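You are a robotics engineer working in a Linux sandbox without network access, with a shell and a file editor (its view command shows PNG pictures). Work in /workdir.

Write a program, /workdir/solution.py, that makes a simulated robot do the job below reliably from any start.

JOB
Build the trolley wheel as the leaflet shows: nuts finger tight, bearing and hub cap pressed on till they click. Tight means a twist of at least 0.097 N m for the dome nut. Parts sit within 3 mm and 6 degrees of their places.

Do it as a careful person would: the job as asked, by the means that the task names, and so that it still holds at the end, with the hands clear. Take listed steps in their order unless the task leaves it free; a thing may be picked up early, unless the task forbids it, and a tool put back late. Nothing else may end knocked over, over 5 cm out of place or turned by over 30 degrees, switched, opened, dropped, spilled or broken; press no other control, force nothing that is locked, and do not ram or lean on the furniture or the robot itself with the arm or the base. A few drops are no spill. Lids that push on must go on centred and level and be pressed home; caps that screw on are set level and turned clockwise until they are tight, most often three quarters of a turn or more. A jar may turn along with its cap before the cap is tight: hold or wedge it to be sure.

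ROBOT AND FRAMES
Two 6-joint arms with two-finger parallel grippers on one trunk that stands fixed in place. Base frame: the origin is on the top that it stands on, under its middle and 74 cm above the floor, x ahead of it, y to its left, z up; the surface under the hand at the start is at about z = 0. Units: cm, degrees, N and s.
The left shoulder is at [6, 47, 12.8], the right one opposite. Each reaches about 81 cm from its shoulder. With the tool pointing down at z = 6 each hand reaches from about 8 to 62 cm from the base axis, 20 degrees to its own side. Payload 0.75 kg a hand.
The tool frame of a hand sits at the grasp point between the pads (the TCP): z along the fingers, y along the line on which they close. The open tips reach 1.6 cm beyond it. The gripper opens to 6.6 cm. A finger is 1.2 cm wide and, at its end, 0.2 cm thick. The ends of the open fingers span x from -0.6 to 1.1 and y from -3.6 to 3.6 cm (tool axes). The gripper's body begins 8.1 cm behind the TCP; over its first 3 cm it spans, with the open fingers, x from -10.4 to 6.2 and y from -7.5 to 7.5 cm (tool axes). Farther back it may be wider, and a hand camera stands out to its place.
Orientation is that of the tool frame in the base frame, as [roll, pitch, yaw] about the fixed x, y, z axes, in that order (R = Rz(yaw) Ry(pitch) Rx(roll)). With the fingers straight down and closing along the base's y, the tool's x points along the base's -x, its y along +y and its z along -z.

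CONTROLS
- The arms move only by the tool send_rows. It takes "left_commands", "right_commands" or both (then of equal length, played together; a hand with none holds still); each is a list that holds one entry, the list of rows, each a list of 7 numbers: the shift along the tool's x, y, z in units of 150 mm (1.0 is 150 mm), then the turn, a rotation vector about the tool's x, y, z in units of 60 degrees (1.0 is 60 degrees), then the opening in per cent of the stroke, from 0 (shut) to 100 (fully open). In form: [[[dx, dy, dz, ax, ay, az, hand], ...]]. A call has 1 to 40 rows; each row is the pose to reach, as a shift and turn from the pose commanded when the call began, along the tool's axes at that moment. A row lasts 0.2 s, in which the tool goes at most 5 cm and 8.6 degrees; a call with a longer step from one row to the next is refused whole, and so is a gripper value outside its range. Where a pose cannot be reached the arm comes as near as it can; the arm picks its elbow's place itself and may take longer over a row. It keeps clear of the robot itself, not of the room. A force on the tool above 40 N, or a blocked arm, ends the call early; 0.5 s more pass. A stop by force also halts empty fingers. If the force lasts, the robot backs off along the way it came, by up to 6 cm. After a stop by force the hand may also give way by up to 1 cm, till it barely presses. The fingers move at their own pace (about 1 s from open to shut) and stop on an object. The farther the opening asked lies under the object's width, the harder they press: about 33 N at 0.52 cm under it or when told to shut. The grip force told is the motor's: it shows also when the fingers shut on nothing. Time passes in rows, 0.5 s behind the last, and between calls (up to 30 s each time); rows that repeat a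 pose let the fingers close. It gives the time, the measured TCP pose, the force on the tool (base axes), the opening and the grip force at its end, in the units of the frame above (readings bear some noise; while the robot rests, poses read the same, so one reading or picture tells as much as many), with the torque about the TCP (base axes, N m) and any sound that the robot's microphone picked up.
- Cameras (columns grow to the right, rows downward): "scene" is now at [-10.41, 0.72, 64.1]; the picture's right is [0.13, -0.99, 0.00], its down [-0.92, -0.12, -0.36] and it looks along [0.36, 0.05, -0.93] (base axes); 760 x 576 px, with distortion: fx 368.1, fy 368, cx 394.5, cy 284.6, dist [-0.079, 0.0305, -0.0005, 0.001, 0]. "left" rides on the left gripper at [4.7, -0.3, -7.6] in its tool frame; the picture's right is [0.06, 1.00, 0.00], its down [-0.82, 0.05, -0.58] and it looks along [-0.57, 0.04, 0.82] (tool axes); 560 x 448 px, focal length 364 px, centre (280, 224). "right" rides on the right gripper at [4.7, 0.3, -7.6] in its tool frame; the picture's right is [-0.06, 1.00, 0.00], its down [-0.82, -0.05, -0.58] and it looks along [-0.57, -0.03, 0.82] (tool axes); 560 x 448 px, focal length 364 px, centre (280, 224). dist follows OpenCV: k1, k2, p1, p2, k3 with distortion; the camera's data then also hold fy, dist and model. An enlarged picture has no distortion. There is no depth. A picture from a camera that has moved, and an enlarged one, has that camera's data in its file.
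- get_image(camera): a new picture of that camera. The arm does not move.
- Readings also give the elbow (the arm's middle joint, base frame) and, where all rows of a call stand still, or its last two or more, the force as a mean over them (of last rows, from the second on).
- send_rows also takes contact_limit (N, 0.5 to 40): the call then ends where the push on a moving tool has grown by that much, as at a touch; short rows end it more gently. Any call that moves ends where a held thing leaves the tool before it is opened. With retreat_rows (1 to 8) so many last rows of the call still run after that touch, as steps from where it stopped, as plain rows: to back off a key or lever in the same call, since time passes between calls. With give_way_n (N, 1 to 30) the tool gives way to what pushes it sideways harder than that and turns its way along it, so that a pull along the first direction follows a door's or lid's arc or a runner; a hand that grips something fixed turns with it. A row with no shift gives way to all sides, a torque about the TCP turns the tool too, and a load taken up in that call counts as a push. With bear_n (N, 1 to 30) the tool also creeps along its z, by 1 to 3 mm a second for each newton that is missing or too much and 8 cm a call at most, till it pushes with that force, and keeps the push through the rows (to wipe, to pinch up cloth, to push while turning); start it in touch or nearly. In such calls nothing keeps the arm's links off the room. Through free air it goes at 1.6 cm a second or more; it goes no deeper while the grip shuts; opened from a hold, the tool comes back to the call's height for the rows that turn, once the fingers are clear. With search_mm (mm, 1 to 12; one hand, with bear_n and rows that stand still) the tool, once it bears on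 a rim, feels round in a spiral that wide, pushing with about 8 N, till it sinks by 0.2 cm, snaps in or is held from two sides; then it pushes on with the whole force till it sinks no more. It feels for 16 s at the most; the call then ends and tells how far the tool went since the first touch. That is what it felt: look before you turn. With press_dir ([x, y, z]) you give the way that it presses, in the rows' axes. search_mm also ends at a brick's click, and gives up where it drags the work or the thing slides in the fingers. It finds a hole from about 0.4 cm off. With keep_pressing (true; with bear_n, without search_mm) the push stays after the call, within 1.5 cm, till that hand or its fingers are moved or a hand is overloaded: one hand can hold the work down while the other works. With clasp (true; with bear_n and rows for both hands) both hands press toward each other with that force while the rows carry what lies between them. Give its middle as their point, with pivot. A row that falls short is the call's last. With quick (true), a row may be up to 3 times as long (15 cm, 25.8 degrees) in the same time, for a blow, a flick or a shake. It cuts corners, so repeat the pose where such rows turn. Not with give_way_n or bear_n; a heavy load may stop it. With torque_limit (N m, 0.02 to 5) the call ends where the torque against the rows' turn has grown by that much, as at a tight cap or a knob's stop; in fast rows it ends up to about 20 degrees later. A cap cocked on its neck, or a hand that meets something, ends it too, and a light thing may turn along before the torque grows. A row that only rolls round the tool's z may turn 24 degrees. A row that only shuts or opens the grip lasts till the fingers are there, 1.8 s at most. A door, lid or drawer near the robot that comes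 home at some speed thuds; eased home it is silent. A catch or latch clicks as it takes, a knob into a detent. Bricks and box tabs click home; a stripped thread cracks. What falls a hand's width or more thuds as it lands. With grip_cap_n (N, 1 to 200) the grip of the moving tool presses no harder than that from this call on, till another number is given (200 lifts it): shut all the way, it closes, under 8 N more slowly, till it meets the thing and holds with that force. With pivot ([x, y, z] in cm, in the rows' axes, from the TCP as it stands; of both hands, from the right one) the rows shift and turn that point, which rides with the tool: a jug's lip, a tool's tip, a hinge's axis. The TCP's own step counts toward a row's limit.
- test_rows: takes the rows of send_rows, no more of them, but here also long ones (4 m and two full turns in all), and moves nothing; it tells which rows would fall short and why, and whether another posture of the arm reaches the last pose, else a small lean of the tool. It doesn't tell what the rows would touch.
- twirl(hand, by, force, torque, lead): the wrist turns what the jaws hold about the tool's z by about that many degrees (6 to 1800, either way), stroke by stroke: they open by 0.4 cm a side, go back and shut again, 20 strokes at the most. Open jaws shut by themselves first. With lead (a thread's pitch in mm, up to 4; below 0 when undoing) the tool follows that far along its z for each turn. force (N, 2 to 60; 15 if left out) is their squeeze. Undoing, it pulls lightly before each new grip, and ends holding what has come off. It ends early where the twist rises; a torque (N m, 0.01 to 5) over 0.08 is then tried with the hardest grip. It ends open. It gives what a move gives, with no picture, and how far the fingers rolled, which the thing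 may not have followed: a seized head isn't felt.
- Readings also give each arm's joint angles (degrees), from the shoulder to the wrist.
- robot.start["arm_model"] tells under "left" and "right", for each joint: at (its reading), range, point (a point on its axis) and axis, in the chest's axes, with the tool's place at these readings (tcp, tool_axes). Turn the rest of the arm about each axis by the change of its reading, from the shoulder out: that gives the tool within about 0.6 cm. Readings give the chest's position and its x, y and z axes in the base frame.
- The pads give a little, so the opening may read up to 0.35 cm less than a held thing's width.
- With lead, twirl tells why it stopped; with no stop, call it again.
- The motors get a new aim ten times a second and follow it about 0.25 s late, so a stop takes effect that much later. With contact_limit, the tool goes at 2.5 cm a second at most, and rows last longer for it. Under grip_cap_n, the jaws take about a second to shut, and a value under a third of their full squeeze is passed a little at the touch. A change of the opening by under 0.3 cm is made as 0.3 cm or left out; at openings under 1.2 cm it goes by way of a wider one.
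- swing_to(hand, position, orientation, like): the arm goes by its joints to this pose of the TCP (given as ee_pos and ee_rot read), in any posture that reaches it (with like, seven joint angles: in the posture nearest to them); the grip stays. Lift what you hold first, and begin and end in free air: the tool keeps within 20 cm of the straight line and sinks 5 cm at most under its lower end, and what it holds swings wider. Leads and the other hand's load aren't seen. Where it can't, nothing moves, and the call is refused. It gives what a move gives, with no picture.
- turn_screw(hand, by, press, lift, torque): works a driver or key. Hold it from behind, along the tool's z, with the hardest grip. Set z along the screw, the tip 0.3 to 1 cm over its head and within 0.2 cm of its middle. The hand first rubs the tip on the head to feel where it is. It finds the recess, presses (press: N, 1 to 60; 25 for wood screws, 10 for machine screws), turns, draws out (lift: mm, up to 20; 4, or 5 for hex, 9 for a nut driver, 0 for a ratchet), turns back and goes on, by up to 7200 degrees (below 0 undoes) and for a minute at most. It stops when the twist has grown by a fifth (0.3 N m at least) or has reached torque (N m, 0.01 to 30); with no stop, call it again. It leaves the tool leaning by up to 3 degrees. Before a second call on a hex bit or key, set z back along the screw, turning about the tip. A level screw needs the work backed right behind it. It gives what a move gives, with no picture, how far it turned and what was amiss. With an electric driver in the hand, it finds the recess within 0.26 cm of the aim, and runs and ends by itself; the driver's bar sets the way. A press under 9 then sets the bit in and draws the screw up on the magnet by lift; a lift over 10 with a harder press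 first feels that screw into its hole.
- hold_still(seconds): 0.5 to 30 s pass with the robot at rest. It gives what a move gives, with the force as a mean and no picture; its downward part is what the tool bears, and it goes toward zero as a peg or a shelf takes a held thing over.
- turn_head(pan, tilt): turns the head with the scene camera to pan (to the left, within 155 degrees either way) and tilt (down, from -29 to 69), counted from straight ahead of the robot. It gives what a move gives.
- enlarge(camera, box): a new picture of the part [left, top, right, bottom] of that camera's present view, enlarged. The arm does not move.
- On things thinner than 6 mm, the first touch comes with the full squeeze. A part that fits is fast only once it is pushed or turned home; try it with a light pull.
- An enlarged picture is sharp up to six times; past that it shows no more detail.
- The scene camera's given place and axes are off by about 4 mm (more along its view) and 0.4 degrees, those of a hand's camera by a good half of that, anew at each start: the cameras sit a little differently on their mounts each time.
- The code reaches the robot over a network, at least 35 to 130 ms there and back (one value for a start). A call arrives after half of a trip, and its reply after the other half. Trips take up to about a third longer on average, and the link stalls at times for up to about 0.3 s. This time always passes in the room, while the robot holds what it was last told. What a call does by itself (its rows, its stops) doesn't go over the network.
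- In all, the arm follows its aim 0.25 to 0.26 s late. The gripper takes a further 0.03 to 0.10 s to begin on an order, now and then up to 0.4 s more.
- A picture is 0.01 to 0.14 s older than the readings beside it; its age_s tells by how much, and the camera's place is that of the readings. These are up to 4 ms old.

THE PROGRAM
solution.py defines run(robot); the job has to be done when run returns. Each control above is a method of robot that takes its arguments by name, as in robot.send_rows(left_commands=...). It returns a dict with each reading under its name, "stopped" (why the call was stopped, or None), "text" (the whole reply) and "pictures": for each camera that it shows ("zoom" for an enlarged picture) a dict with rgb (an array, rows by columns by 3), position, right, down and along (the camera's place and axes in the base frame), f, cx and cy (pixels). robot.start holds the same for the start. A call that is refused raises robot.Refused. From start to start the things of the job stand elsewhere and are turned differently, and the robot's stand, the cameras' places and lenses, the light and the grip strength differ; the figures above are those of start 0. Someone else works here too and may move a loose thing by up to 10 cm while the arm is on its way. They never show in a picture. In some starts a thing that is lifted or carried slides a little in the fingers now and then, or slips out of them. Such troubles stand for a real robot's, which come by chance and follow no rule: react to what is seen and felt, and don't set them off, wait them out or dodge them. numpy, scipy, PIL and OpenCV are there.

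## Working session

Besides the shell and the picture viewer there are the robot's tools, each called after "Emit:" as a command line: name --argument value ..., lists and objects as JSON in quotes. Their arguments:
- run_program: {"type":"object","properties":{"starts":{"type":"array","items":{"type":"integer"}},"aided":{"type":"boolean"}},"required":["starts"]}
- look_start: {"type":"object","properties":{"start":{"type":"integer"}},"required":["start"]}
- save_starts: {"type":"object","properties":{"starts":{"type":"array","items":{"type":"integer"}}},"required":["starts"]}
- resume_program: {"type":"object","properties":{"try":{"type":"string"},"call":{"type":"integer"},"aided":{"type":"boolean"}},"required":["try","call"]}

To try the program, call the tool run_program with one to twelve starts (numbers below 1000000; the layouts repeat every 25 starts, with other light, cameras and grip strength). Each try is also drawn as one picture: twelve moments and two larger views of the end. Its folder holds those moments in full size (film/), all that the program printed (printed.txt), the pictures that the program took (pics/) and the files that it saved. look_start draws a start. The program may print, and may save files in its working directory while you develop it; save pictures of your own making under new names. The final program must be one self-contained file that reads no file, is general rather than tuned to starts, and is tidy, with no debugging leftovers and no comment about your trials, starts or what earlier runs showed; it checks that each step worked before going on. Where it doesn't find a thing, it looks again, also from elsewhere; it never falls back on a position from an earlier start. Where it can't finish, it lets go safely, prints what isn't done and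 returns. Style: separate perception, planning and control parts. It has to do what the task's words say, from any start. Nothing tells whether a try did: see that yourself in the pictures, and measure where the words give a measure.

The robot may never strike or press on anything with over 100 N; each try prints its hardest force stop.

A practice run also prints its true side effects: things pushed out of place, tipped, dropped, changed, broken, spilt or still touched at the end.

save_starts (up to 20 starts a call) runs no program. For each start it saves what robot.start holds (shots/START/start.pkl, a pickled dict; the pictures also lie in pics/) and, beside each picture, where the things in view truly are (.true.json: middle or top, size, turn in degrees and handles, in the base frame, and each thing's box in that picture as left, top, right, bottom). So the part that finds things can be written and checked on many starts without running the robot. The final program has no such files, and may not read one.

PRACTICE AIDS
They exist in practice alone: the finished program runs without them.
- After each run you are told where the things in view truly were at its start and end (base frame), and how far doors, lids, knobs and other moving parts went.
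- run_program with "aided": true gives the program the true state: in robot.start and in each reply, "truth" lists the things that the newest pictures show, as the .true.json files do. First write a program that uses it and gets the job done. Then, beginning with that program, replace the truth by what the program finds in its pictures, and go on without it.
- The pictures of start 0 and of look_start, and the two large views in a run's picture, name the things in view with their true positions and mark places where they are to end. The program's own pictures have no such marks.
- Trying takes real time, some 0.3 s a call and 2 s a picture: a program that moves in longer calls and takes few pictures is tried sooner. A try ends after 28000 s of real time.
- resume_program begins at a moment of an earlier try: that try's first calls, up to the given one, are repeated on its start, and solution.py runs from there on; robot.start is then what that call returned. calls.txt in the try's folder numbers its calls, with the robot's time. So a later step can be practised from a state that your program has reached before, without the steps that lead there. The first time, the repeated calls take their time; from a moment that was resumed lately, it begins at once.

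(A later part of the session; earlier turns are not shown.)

Emit:
run_program --starts '[50,51,53,54,55,56,58,60,61]' --aided true

```text
start 50: the program crashed; ended at 466 s after 357 calls; force stops 0; side effects: none; picture: runs/029_start50/film.png
truly, at the start (base frame, cm): studded rim half middle [14.0, -4.4, 3.0], turned -72.0 degrees; trolley tyre middle [15.8, 26.0, 2.5], turned -75.0 degrees; outer rim half middle [26.3, -23.2, 2.0], turned -21.0 degrees; spacer tube middle [20.7, -36.3, 3.4], turned -108.0 degrees; dome nut middle [5.2, -18.9, 0.9], turned -51.0 degrees; dome nut middle [3.8, -15.4, 0.9], turned -106.0 degrees; dome nut middle [3.8, -25.2, 0.9], turned -83.0 degrees; dome nut middle [12.8, -28.2, 0.9], turned -91.0 degrees; wheel bearing middle [9.8, -22.6, 0.4], turned -104.0 degrees; hub cap middle [9.8, -33.7, 0.7], turned -110.0 degrees; leaflet middle [49.1, 4.0, 13.3], turned -79.0 degrees; peg block middle [20.7, -36.3, 1.2], turned -108.0 degrees
truly, at the end (base frame, cm): studded rim half middle [16.9, -6.4, 3.0], turned -71.0 degrees; trolley tyre middle [16.9, -6.4, 2.6], turned -52.0 degrees; outer rim half middle [16.9, -6.4, 4.6], turned 19.0 degrees; spacer tube middle [20.7, -36.3, 3.4], turned -108.0 degrees; dome nut middle [5.2, -18.9, 0.9], turned -51.0 degrees; dome nut middle [3.8, -15.4, 0.9], turned -106.0 degrees; dome nut middle [3.8, -25.2, 0.9], turned -83.0 degrees; dome nut middle [12.8, -28.2, 0.9], turned -91.0 degrees; wheel bearing middle [16.9, -6.4, 6.2], turned -122.0 degrees; hub cap middle [16.9, -6.4, 6.2], turned -121.0 degrees; peg block middle [20.7, -36.3, 1.2], turned -108.0 degrees; leaflet middle [49.1, 4.0, 13.3], turned -79.0 degrees
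Traceback (most recent call last):
  File "solution.py", line 2031, in run
    def run(robot): devrun(robot,experiment)
                    ~~~~~~^^^^^^^^^^^^^^^^^^
  File "solution.py", line 2017, in devrun
    pickle.dump(_KEEP,open('keep.pkl','wb')); pickle.dump((st,_CK),open('ck.pkl','wb'))
                                              ~~~~~~~~~~~^^^^^^^^^^^^^^^^^^^^^^^^^^^^^^
AttributeError: Can't get local object 'experiment.<locals>.off'

start 51: the program crashed; ended at 601 s after 457 calls; force stops 16, the hardest at 48 N; side effects: none; picture: runs/029_start51/film.png
truly, at the start (base frame, cm): studded rim half middle [14.8, 3.1, 3.0], turned 141.0 degrees; trolley tyre middle [8.6, -23.6, 2.5], turned 92.0 degrees; outer rim half middle [3.9, 21.3, 2.0], turned 127.0 degrees; spacer tube middle [17.8, 37.0, 3.4], turned 102.0 degrees; dome nut middle [27.5, 14.3, 0.9], turned 126.0 degrees; dome nut middle [24.8, 20.5, 0.9], turned 67.0 degrees; dome nut middle [20.8, 24.5, 0.9], turned 123.0 degrees; dome nut middle [31.7, 24.9, 0.9], turned 113.0 degrees; wheel bearing middle [16.9, 14.7, 0.4], turned 89.0 degrees; hub cap middle [23.9, 29.2, 0.7], turned 86.0 degrees; peg block middle [17.8, 37.0, 1.2], turned 102.0 degrees
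truly, at the end (base frame, cm): studded rim half middle [17.8, 1.4, 3.0], turned 140.0 degrees; trolley tyre middle [17.7, 1.3, 2.6], turned 120.0 degrees; outer rim half middle [17.8, 1.3, 4.6], turned 140.0 degrees; spacer tube middle [17.8, 37.0, 3.4], turned 102.0 degrees; dome nut middle [27.5, 14.3, 0.9], turned 126.0 degrees; dome nut middle [24.8, 20.5, 0.9], turned 67.0 degrees; dome nut middle [20.8, 24.5, 0.9], turned 123.0 degrees; dome nut middle [31.7, 24.9, 0.9], turned 113.0 degrees; wheel bearing middle [17.8, 1.3, 6.6], turned 71.0 degrees; hub cap middle [23.9, 29.2, 0.7], turned 86.0 degrees; peg block middle [17.8, 37.0, 1.2], turned 102.0 degrees; leaflet middle [-21.1, -8.7, 13.3], turned 95.0 degrees
bearing the bearing is not down on its seat
Traceback (most recent call last):
  File "solution.py", line 2031, in run
    def run(robot): devrun(robot,experiment)
                    ~~~~~~^^^^^^^^^^^^^^^^^^
  File "solution.py", line 2017, in devrun
    pickle.dump(_KEEP,open('keep.pkl','wb')); pickle.dump((st,_CK),open('ck.pkl','wb'))
                                              ~~~~~~~~~~~^^^^^^^^^^^^^^^^^^^^^^^^^^^^^^
AttributeError: Can't get local object 'experiment.<locals>.off'

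start 53: the program crashed; ended at 563 s after 419 calls; force stops 2, the hardest at 55 N; side effects: none; picture: runs/029_start53/film.png
truly, at the start (base frame, cm): studded rim half middle [22.0, -2.0, 3.0], turned -26.0 degrees; trolley tyre middle [23.3, 24.4, 2.5], turned -89.0 degrees; outer rim half middle [24.9, -20.1, 2.0], turned -52.0 degrees; spacer tube middle [26.5, -37.5, 3.4], turned -84.0 degrees; dome nut middle [4.2, -8.8, 0.9], turned -51.0 degrees; dome nut middle [5.3, -16.0, 0.9], turned -96.0 degrees; dome nut middle [7.1, -25.9, 0.9], turned -90.0 degrees; dome nut middle [11.8, -35.3, 0.9], turned -53.0 degrees; wheel bearing middle [9.4, -8.7, 0.4], turned -58.0 degrees; hub cap middle [12.8, -26.5, 0.7], turned -106.0 degrees; peg block middle [26.5, -37.5, 1.2], turned -84.0 degrees; leaflet middle [49.7, 10.4, 13.3], turned -97.0 degrees
truly, at the end (base frame, cm): studded rim half middle [21.9, -1.6, 3.0], turned -24.0 degrees; trolley tyre middle [21.9, -1.6, 2.6], turned -146.0 degrees; outer rim half middle [21.9, -1.5, 4.6], turned -24.0 degrees; spacer tube middle [26.5, -37.5, 3.4], turned -84.0 degrees; dome nut middle [4.2, -8.8, 0.9], turned -51.0 degrees; dome nut middle [5.3, -16.0, 0.9], turned -96.0 degrees; dome nut middle [7.1, -25.9, 0.9], turned -90.0 degrees; dome nut middle [11.8, -35.3, 0.9], turned -53.0 degrees; wheel bearing middle [21.9, -1.5, 6.2], turned 1.0 degrees; hub cap middle [21.9, -1.5, 6.2], turned -81.0 degrees; leaflet middle [49.7, 10.4, 13.3], turned -97.0 degrees; peg block middle [26.5, -37.5, 1.2], turned -84.0 degrees
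Traceback (most recent call last):
  File "solution.py", line 2031, in run
    def run(robot): devrun(robot,experiment)
                    ~~~~~~^^^^^^^^^^^^^^^^^^
  File "solution.py", line 2017, in devrun
    pickle.dump(_KEEP,open('keep.pkl','wb')); pickle.dump((st,_CK),open('ck.pkl','wb'))
                                              ~~~~~~~~~~~^^^^^^^^^^^^^^^^^^^^^^^^^^^^^^
AttributeError: Can't get local object 'experiment.<locals>.off'

start 54: the program crashed; ended at 351 s after 265 calls; force stops 4, the hardest at 47 N; side effects: none; picture: runs/029_start54/film.png
truly, at the start (base frame, cm): studded rim half middle [18.1, 5.9, 3.0], turned 162.0 degrees; trolley tyre middle [21.6, -22.6, 2.5], turned 126.0 degrees; outer rim half middle [7.2, 25.2, 2.0], turned 169.0 degrees; spacer tube middle [19.7, 42.3, 3.4], turned 109.0 degrees; dome nut middle [34.2, 18.9, 0.9], turned 113.0 degrees; dome nut middle [28.6, 30.8, 0.9], turned 91.0 degrees; dome nut middle [30.2, 19.1, 0.9], turned 103.0 degrees; dome nut middle [34.7, 25.4, 0.9], turned 109.0 degrees; wheel bearing middle [17.5, 27.1, 0.4], turned 81.0 degrees; hub cap middle [29.3, 36.5, 0.7], turned 95.0 degrees; peg block middle [19.7, 42.3, 1.2], turned 109.0 degrees
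truly, at the end (base frame, cm): studded rim half middle [18.0, 6.0, 3.0], turned 163.0 degrees; trolley tyre middle [18.0, 5.9, 2.6], turned 112.0 degrees; outer rim half middle [18.1, 6.0, 4.6], turned 164.0 degrees; spacer tube middle [19.7, 42.3, 3.4], turned 109.0 degrees; dome nut middle [28.6, 30.8, 0.9], turned 91.0 degrees; dome nut middle [34.7, 25.4, 0.9], turned 109.0 degrees; wheel bearing middle [18.1, 6.0, 6.2], turned 80.0 degrees; hub cap middle [18.1, 6.0, 6.2], turned 2.0 degrees; leaflet middle [-18.1, 4.7, 13.3], turned 88.0 degrees; peg block middle [19.7, 42.3, 1.2], turned 109.0 degrees
The hub cap is down on its seat, but no click was heard.
Traceback (most recent call last):
  File "solution.py", line 2031, in run
    def run(robot): devrun(robot,experiment)
                    ~~~~~~^^^^^^^^^^^^^^^^^^
  File "solution.py", line 2017, in devrun
    pickle.dump(_KEEP,open('keep.pkl','wb')); pickle.dump((st,_CK),open('ck.pkl','wb'))
                                              ~~~~~~~~~~~^^^^^^^^^^^^^^^^^^^^^^^^^^^^^^
AttributeError: Can't get local object 'experiment.<locals>.off'

start 55: the program crashed; ended at 368 s after 282 calls; force stops 0; side effects: none; picture: runs/029_start55/film.png
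truly, at the start (base frame, cm): studded rim half middle [13.8, -10.4, 3.0], turned -37.0 degrees; trolley tyre middle [22.4, 18.7, 2.5], turned -68.0 degrees; outer rim half middle [25.3, -32.4, 2.0], turned -64.0 degrees; spacer tube middle [28.2, -45.2, 3.4], turned -105.0 degrees; dome nut middle [1.8, -14.5, 0.9], turned -84.0 degrees; dome nut middle [12.1, -31.4, 0.9], turned -108.0 degrees; dome nut middle [9.1, -22.7, 0.9], turned -100.0 degrees; dome nut middle [8.2, -28.1, 0.9], turned -74.0 degrees; wheel bearing middle [13.2, -26.5, 0.4], turned -108.0 degrees; hub cap middle [2.3, -25.6, 0.7], turned -96.0 degrees; peg block middle [28.2, -45.2, 1.2], turned -105.0 degrees; leaflet middle [50.5, -12.4, 13.3], turned -86.0 degrees
truly, at the end (base frame, cm): studded rim half middle [14.0, -10.6, 3.0], turned -38.0 degrees; trolley tyre middle [14.0, -10.5, 2.6], turned -17.0 degrees; outer rim half middle [14.0, -10.6, 4.6], turned -38.0 degrees; dome nut middle [1.8, -14.5, 0.9], turned -84.0 degrees; dome nut middle [12.1, -31.4, 0.9], turned -108.0 degrees; dome nut middle [9.1, -22.7, 0.9], turned -100.0 degrees; dome nut middle [8.2, -28.1, 0.9], turned -74.0 degrees; wheel bearing middle [14.0, -10.6, 6.2], turned -73.0 degrees; hub cap middle [14.0, -10.6, 6.2], turned -99.0 degrees; leaflet middle [50.5, -12.4, 13.3], turned -86.0 degrees; peg block middle [28.2, -45.2, 1.2], turned -105.0 degrees
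Traceback (most recent call last):
  File "solution.py", line 2031, in run
    def run(robot): devrun(robot,experiment)
                    ~~~~~~^^^^^^^^^^^^^^^^^^
  File "solution.py", line 2017, in devrun
    pickle.dump(_KEEP,open('keep.pkl','wb')); pickle.dump((st,_CK),open('ck.pkl','wb'))
                                              ~~~~~~~~~~~^^^^^^^^^^^^^^^^^^^^^^^^^^^^^^
AttributeError: Can't get local object 'experiment.<locals>.off'

start 56: the program crashed; ended at 411 s after 306 calls; force stops 0; side effects: none; picture: runs/029_start56/film.png
truly, at the start (base frame, cm): studded rim half middle [14.9, 1.1, 3.0], turned -30.0 degrees; trolley tyre middle [12.1, 26.6, 2.5], turned -112.0 degrees; outer rim half middle [22.8, -22.8, 2.0], turned -70.0 degrees; spacer tube middle [29.7, -35.7, 3.4], turned -68.0 degrees; dome nut middle [2.2, -11.9, 0.9], turned -110.0 degrees; dome nut middle [-0.2, -8.6, 0.9], turned -106.0 degrees; dome nut middle [1.8, -20.5, 0.9], turned -69.0 degrees; wheel bearing middle [10.8, -13.2, 0.4], turned -60.0 degrees; hub cap middle [2.9, -26.1, 0.7], turned -85.0 degrees; leaflet middle [44.9, 10.9, 13.3], turned -84.0 degrees; peg block middle [29.7, -35.7, 1.2], turned -68.0 degrees
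truly, at the end (base frame, cm): studded rim half middle [16.2, 2.8, 3.0], turned -31.0 degrees; trolley tyre middle [16.3, 2.8, 2.6], turned -133.0 degrees; outer rim half middle [16.3, 2.7, 4.6], turned -31.0 degrees; spacer tube middle [29.7, -35.7, 3.4], turned -68.0 degrees; dome nut middle [2.2, -11.9, 0.9], turned -110.0 degrees; dome nut middle [-0.2, -8.6, 0.9], turned -106.0 degrees; dome nut middle [1.8, -20.5, 0.9], turned -69.0 degrees; dome nut middle [11.3, -22.1, 0.9], turned -105.0 degrees; wheel bearing middle [16.3, 2.7, 6.2], turned -38.0 degrees; hub cap middle [16.3, 2.7, 6.2], turned -82.0 degrees; leaflet middle [44.9, 10.9, 13.3], turned -84.0 degrees; peg block middle [29.7, -35.7, 1.2], turned -68.0 degrees
Traceback (most recent call last):
  File "solution.py", line 2031, in run
    def run(robot): devrun(robot,experiment)
                    ~~~~~~^^^^^^^^^^^^^^^^^^
  File "solution.py", line 2017, in devrun
    pickle.dump(_KEEP,open('keep.pkl','wb')); pickle.dump((st,_CK),open('ck.pkl','wb'))
                                              ~~~~~~~~~~~^^^^^^^^^^^^^^^^^^^^^^^^^^^^^^
AttributeError: Can't get local object 'experiment.<locals>.off'

start 58: the program crashed; ended at 398 s after 305 calls; force stops 0; side effects: none; picture: runs/029_start58/film.png
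truly, at the start (base frame, cm): studded rim half middle [15.4, -2.2, 3.0], turned -34.0 degrees; trolley tyre middle [19.4, 21.8, 2.5], turned -91.0 degrees; outer rim half middle [23.6, -20.8, 2.0], turned -75.0 degrees; spacer tube middle [20.5, -35.7, 3.4], turned -103.0 degrees; dome nut middle [7.0, -18.8, 0.9], turned -106.0 degrees; dome nut middle [2.1, -13.6, 0.9], turned -115.0 degrees; dome nut middle [11.2, -20.4, 0.9], turned -81.0 degrees; dome nut middle [2.5, -30.6, 0.9], turned -128.0 degrees; wheel bearing middle [0.9, -9.4, 0.4], turned -80.0 degrees; hub cap middle [7.7, -32.4, 0.7], turned -74.0 degrees; leaflet middle [47.3, -8.1, 13.3], turned -76.0 degrees; peg block middle [20.5, -35.7, 1.2], turned -103.0 degrees
truly, at the end (base frame, cm): studded rim half middle [15.3, -2.3, 3.0], turned -34.0 degrees; trolley tyre middle [15.3, -2.3, 2.6], turned -130.0 degrees; outer rim half middle [15.3, -2.2, 4.6], turned -34.0 degrees; spacer tube middle [20.5, -35.7, 3.4], turned -103.0 degrees; dome nut middle [7.0, -18.8, 0.9], turned -106.0 degrees; dome nut middle [2.1, -13.6, 0.9], turned -115.0 degrees; dome nut middle [11.2, -20.4, 0.9], turned -81.0 degrees; dome nut middle [2.5, -30.6, 0.9], turned -128.0 degrees; wheel bearing middle [15.3, -2.2, 6.2], turned -75.0 degrees; hub cap middle [15.3, -2.2, 6.2], turned -53.0 degrees; leaflet middle [47.3, -8.1, 13.3], turned -76.0 degrees; peg block middle [20.5, -35.7, 1.2], turned -103.0 degrees
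Traceback (most recent call last):
  File "solution.py", line 2031, in run
    def run(robot): devrun(robot,experiment)
                    ~~~~~~^^^^^^^^^^^^^^^^^^
  File "solution.py", line 2017, in devrun
    pickle.dump(_KEEP,open('keep.pkl','wb')); pickle.dump((st,_CK),open('ck.pkl','wb'))
                                              ~~~~~~~~~~~^^^^^^^^^^^^^^^^^^^^^^^^^^^^^^
AttributeError: Can't get local object 'experiment.<locals>.off'

start 60: the program crashed; ended at 406 s after 336 calls; force stops 0; side effects: none; picture: runs/029_start60/film.png
truly, at the start (base frame, cm): studded rim half middle [17.5, -3.8, 3.0], turned -35.0 degrees; trolley tyre middle [13.3, 22.3, 2.5], turned -73.0 degrees; outer rim half middle [23.1, -22.6, 2.0], turned -33.0 degrees; spacer tube middle [31.3, -36.8, 3.4], turned -96.0 degrees; dome nut middle [10.8, -18.3, 0.9], turned -106.0 degrees; dome nut middle [0.7, -15.2, 0.9], turned -94.0 degrees; dome nut middle [2.5, -19.2, 0.9], turned -100.0 degrees; dome nut middle [7.4, -25.2, 0.9], turned -106.0 degrees; wheel bearing middle [3.4, -7.3, 0.4], turned -106.0 degrees; hub cap middle [10.8, -32.6, 0.7], turned -84.0 degrees; peg block middle [31.3, -36.8, 1.2], turned -96.0 degrees; leaflet middle [44.6, 10.8, 13.3], turned -72.0 degrees
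truly, at the end (base frame, cm): studded rim half middle [16.9, -4.0, 3.0], turned -35.0 degrees; trolley tyre middle [17.0, -3.9, 2.6], turned -98.0 degrees; outer rim half middle [16.9, -4.0, 4.6], turned -35.0 degrees; spacer tube middle [31.3, -36.8, 3.4], turned -96.0 degrees; dome nut middle [10.8, -18.3, 0.9], turned -106.0 degrees; dome nut middle [0.7, -15.2, 0.9], turned -94.0 degrees; dome nut middle [2.5, -19.2, 0.9], turned -100.0 degrees; dome nut middle [7.4, -25.2, 0.9], turned -106.0 degrees; wheel bearing middle [16.9, -4.0, 6.2], turned -101.0 degrees; hub cap middle [16.9, -4.0, 6.2], turned -56.0 degrees; leaflet middle [44.6, 10.8, 13.3], turned -72.0 degrees; peg block middle [31.3, -36.8, 1.2], turned -96.0 degrees
Traceback (most recent call last):
  File "solution.py", line 2031, in run
    def run(robot): devrun(robot,experiment)
                    ~~~~~~^^^^^^^^^^^^^^^^^^
  File "solution.py", line 2017, in devrun
    pickle.dump(_KEEP,open('keep.pkl','wb')); pickle.dump((st,_CK),open('ck.pkl','wb'))
                                              ~~~~~~~~~~~^^^^^^^^^^^^^^^^^^^^^^^^^^^^^^
AttributeError: Can't get local object 'experiment.<locals>.off'

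start 61: the program crashed; ended at 398 s after 295 calls; force stops 5, the hardest at 52 N; side effects: none; picture: runs/029_start61/film.png
truly, at the start (base frame, cm): studded rim half middle [15.5, 1.5, 3.0], turned 117.0 degrees; trolley tyre middle [5.0, -22.8, 2.5], turned 74.0 degrees; outer rim half middle [5.4, 21.5, 2.0], turned 130.0 degrees; spacer tube middle [-5.0, 34.6, 3.4], turned 89.0 degrees; dome nut middle [23.9, 16.3, 0.9], turned 96.0 degrees; dome nut middle [27.1, 21.1, 0.9], turned 86.0 degrees; dome nut middle [32.4, 26.2, 0.9], turned 85.0 degrees; dome nut middle [28.4, 30.7, 0.9], turned 92.0 degrees; wheel bearing middle [19.0, 18.4, 0.4], turned 81.0 degrees; hub cap middle [20.2, 30.1, 0.7], turned 73.0 degrees
truly, at the end (base frame, cm): studded rim half middle [17.1, 1.7, 3.0], turned 117.0 degrees; trolley tyre middle [17.0, 1.7, 2.6], turned 70.0 degrees; outer rim half middle [17.0, 1.7, 4.6], turned 117.0 degrees; spacer tube middle [-5.0, 34.6, 3.4], turned 89.0 degrees; dome nut middle [23.9, 16.3, 0.9], turned 96.0 degrees; dome nut middle [27.1, 21.1, 0.9], turned 86.0 degrees; dome nut middle [32.4, 26.2, 0.9], turned 85.0 degrees; dome nut middle [28.4, 30.7, 0.9], turned 92.0 degrees; wheel bearing middle [17.0, 1.7, 6.2], turned 45.0 degrees; hub cap middle [17.0, 1.7, 6.2], turned 15.0 degrees; leaflet middle [-20.7, 1.9, 13.3], turned 89.0 degrees; peg block middle [-5.0, 34.6, 1.2], turned 89.0 degrees
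The hub cap is down on its seat, but no click was heard.
Traceback (most recent call last):
  File "solution.py", line 2031, in run
    def run(robot): devrun(robot,experiment)
                    ~~~~~~^^^^^^^^^^^^^^^^^^
  File "solution.py", line 2017, in devrun
    pickle.dump(_KEEP,open('keep.pkl','wb')); pickle.dump((st,_CK),open('ck.pkl','wb'))
                                              ~~~~~~~~~~~^^^^^^^^^^^^^^^^^^^^^^^^^^^^^^
AttributeError: Can't get local object 'experiment.<locals>.off'
```

```bash
cd /workdir && ls runs | tail -15 && wc -l src/*.py && cat dev/n.sh
```

```text
028_start31
028_start32
028_start33
028_start34
028_start35
028_start36
029_start50
029_start51
029_start53
029_start54
029_start55
029_start56
029_start58
029_start60
029_start61
  119 src/a_base.py
  233 src/b_edges.py
  179 src/c_parts.py
  137 src/d_find.py
   96 src/e_hand.py
   45 src/f_kin.py
  324 src/g_arm.py
   26 src/h_room.py
  336 src/j_bench.py
  446 src/k_build.py
 1941 total
#!/bin/bash
# usage: n.sh run [from-call] : compact notes
grep -v -E "^\[[0-9]+\] (moved|learn)" runs/$1*/notes.txt | sed -E "s/'size': \[[^]]*\], //g; s/, 'foot_top_z': \[[^]]*\]//g; s/'name': //g; s/'centre': //g; s/['{}]//g; s/ +/ /g" | awk -v a=${2:-0} -v b=${3:-99999} -F'[][]' '{if($2+0>0)n=$2+0} n>=a&&n<=b' | cut -c1-${W:-260}
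```

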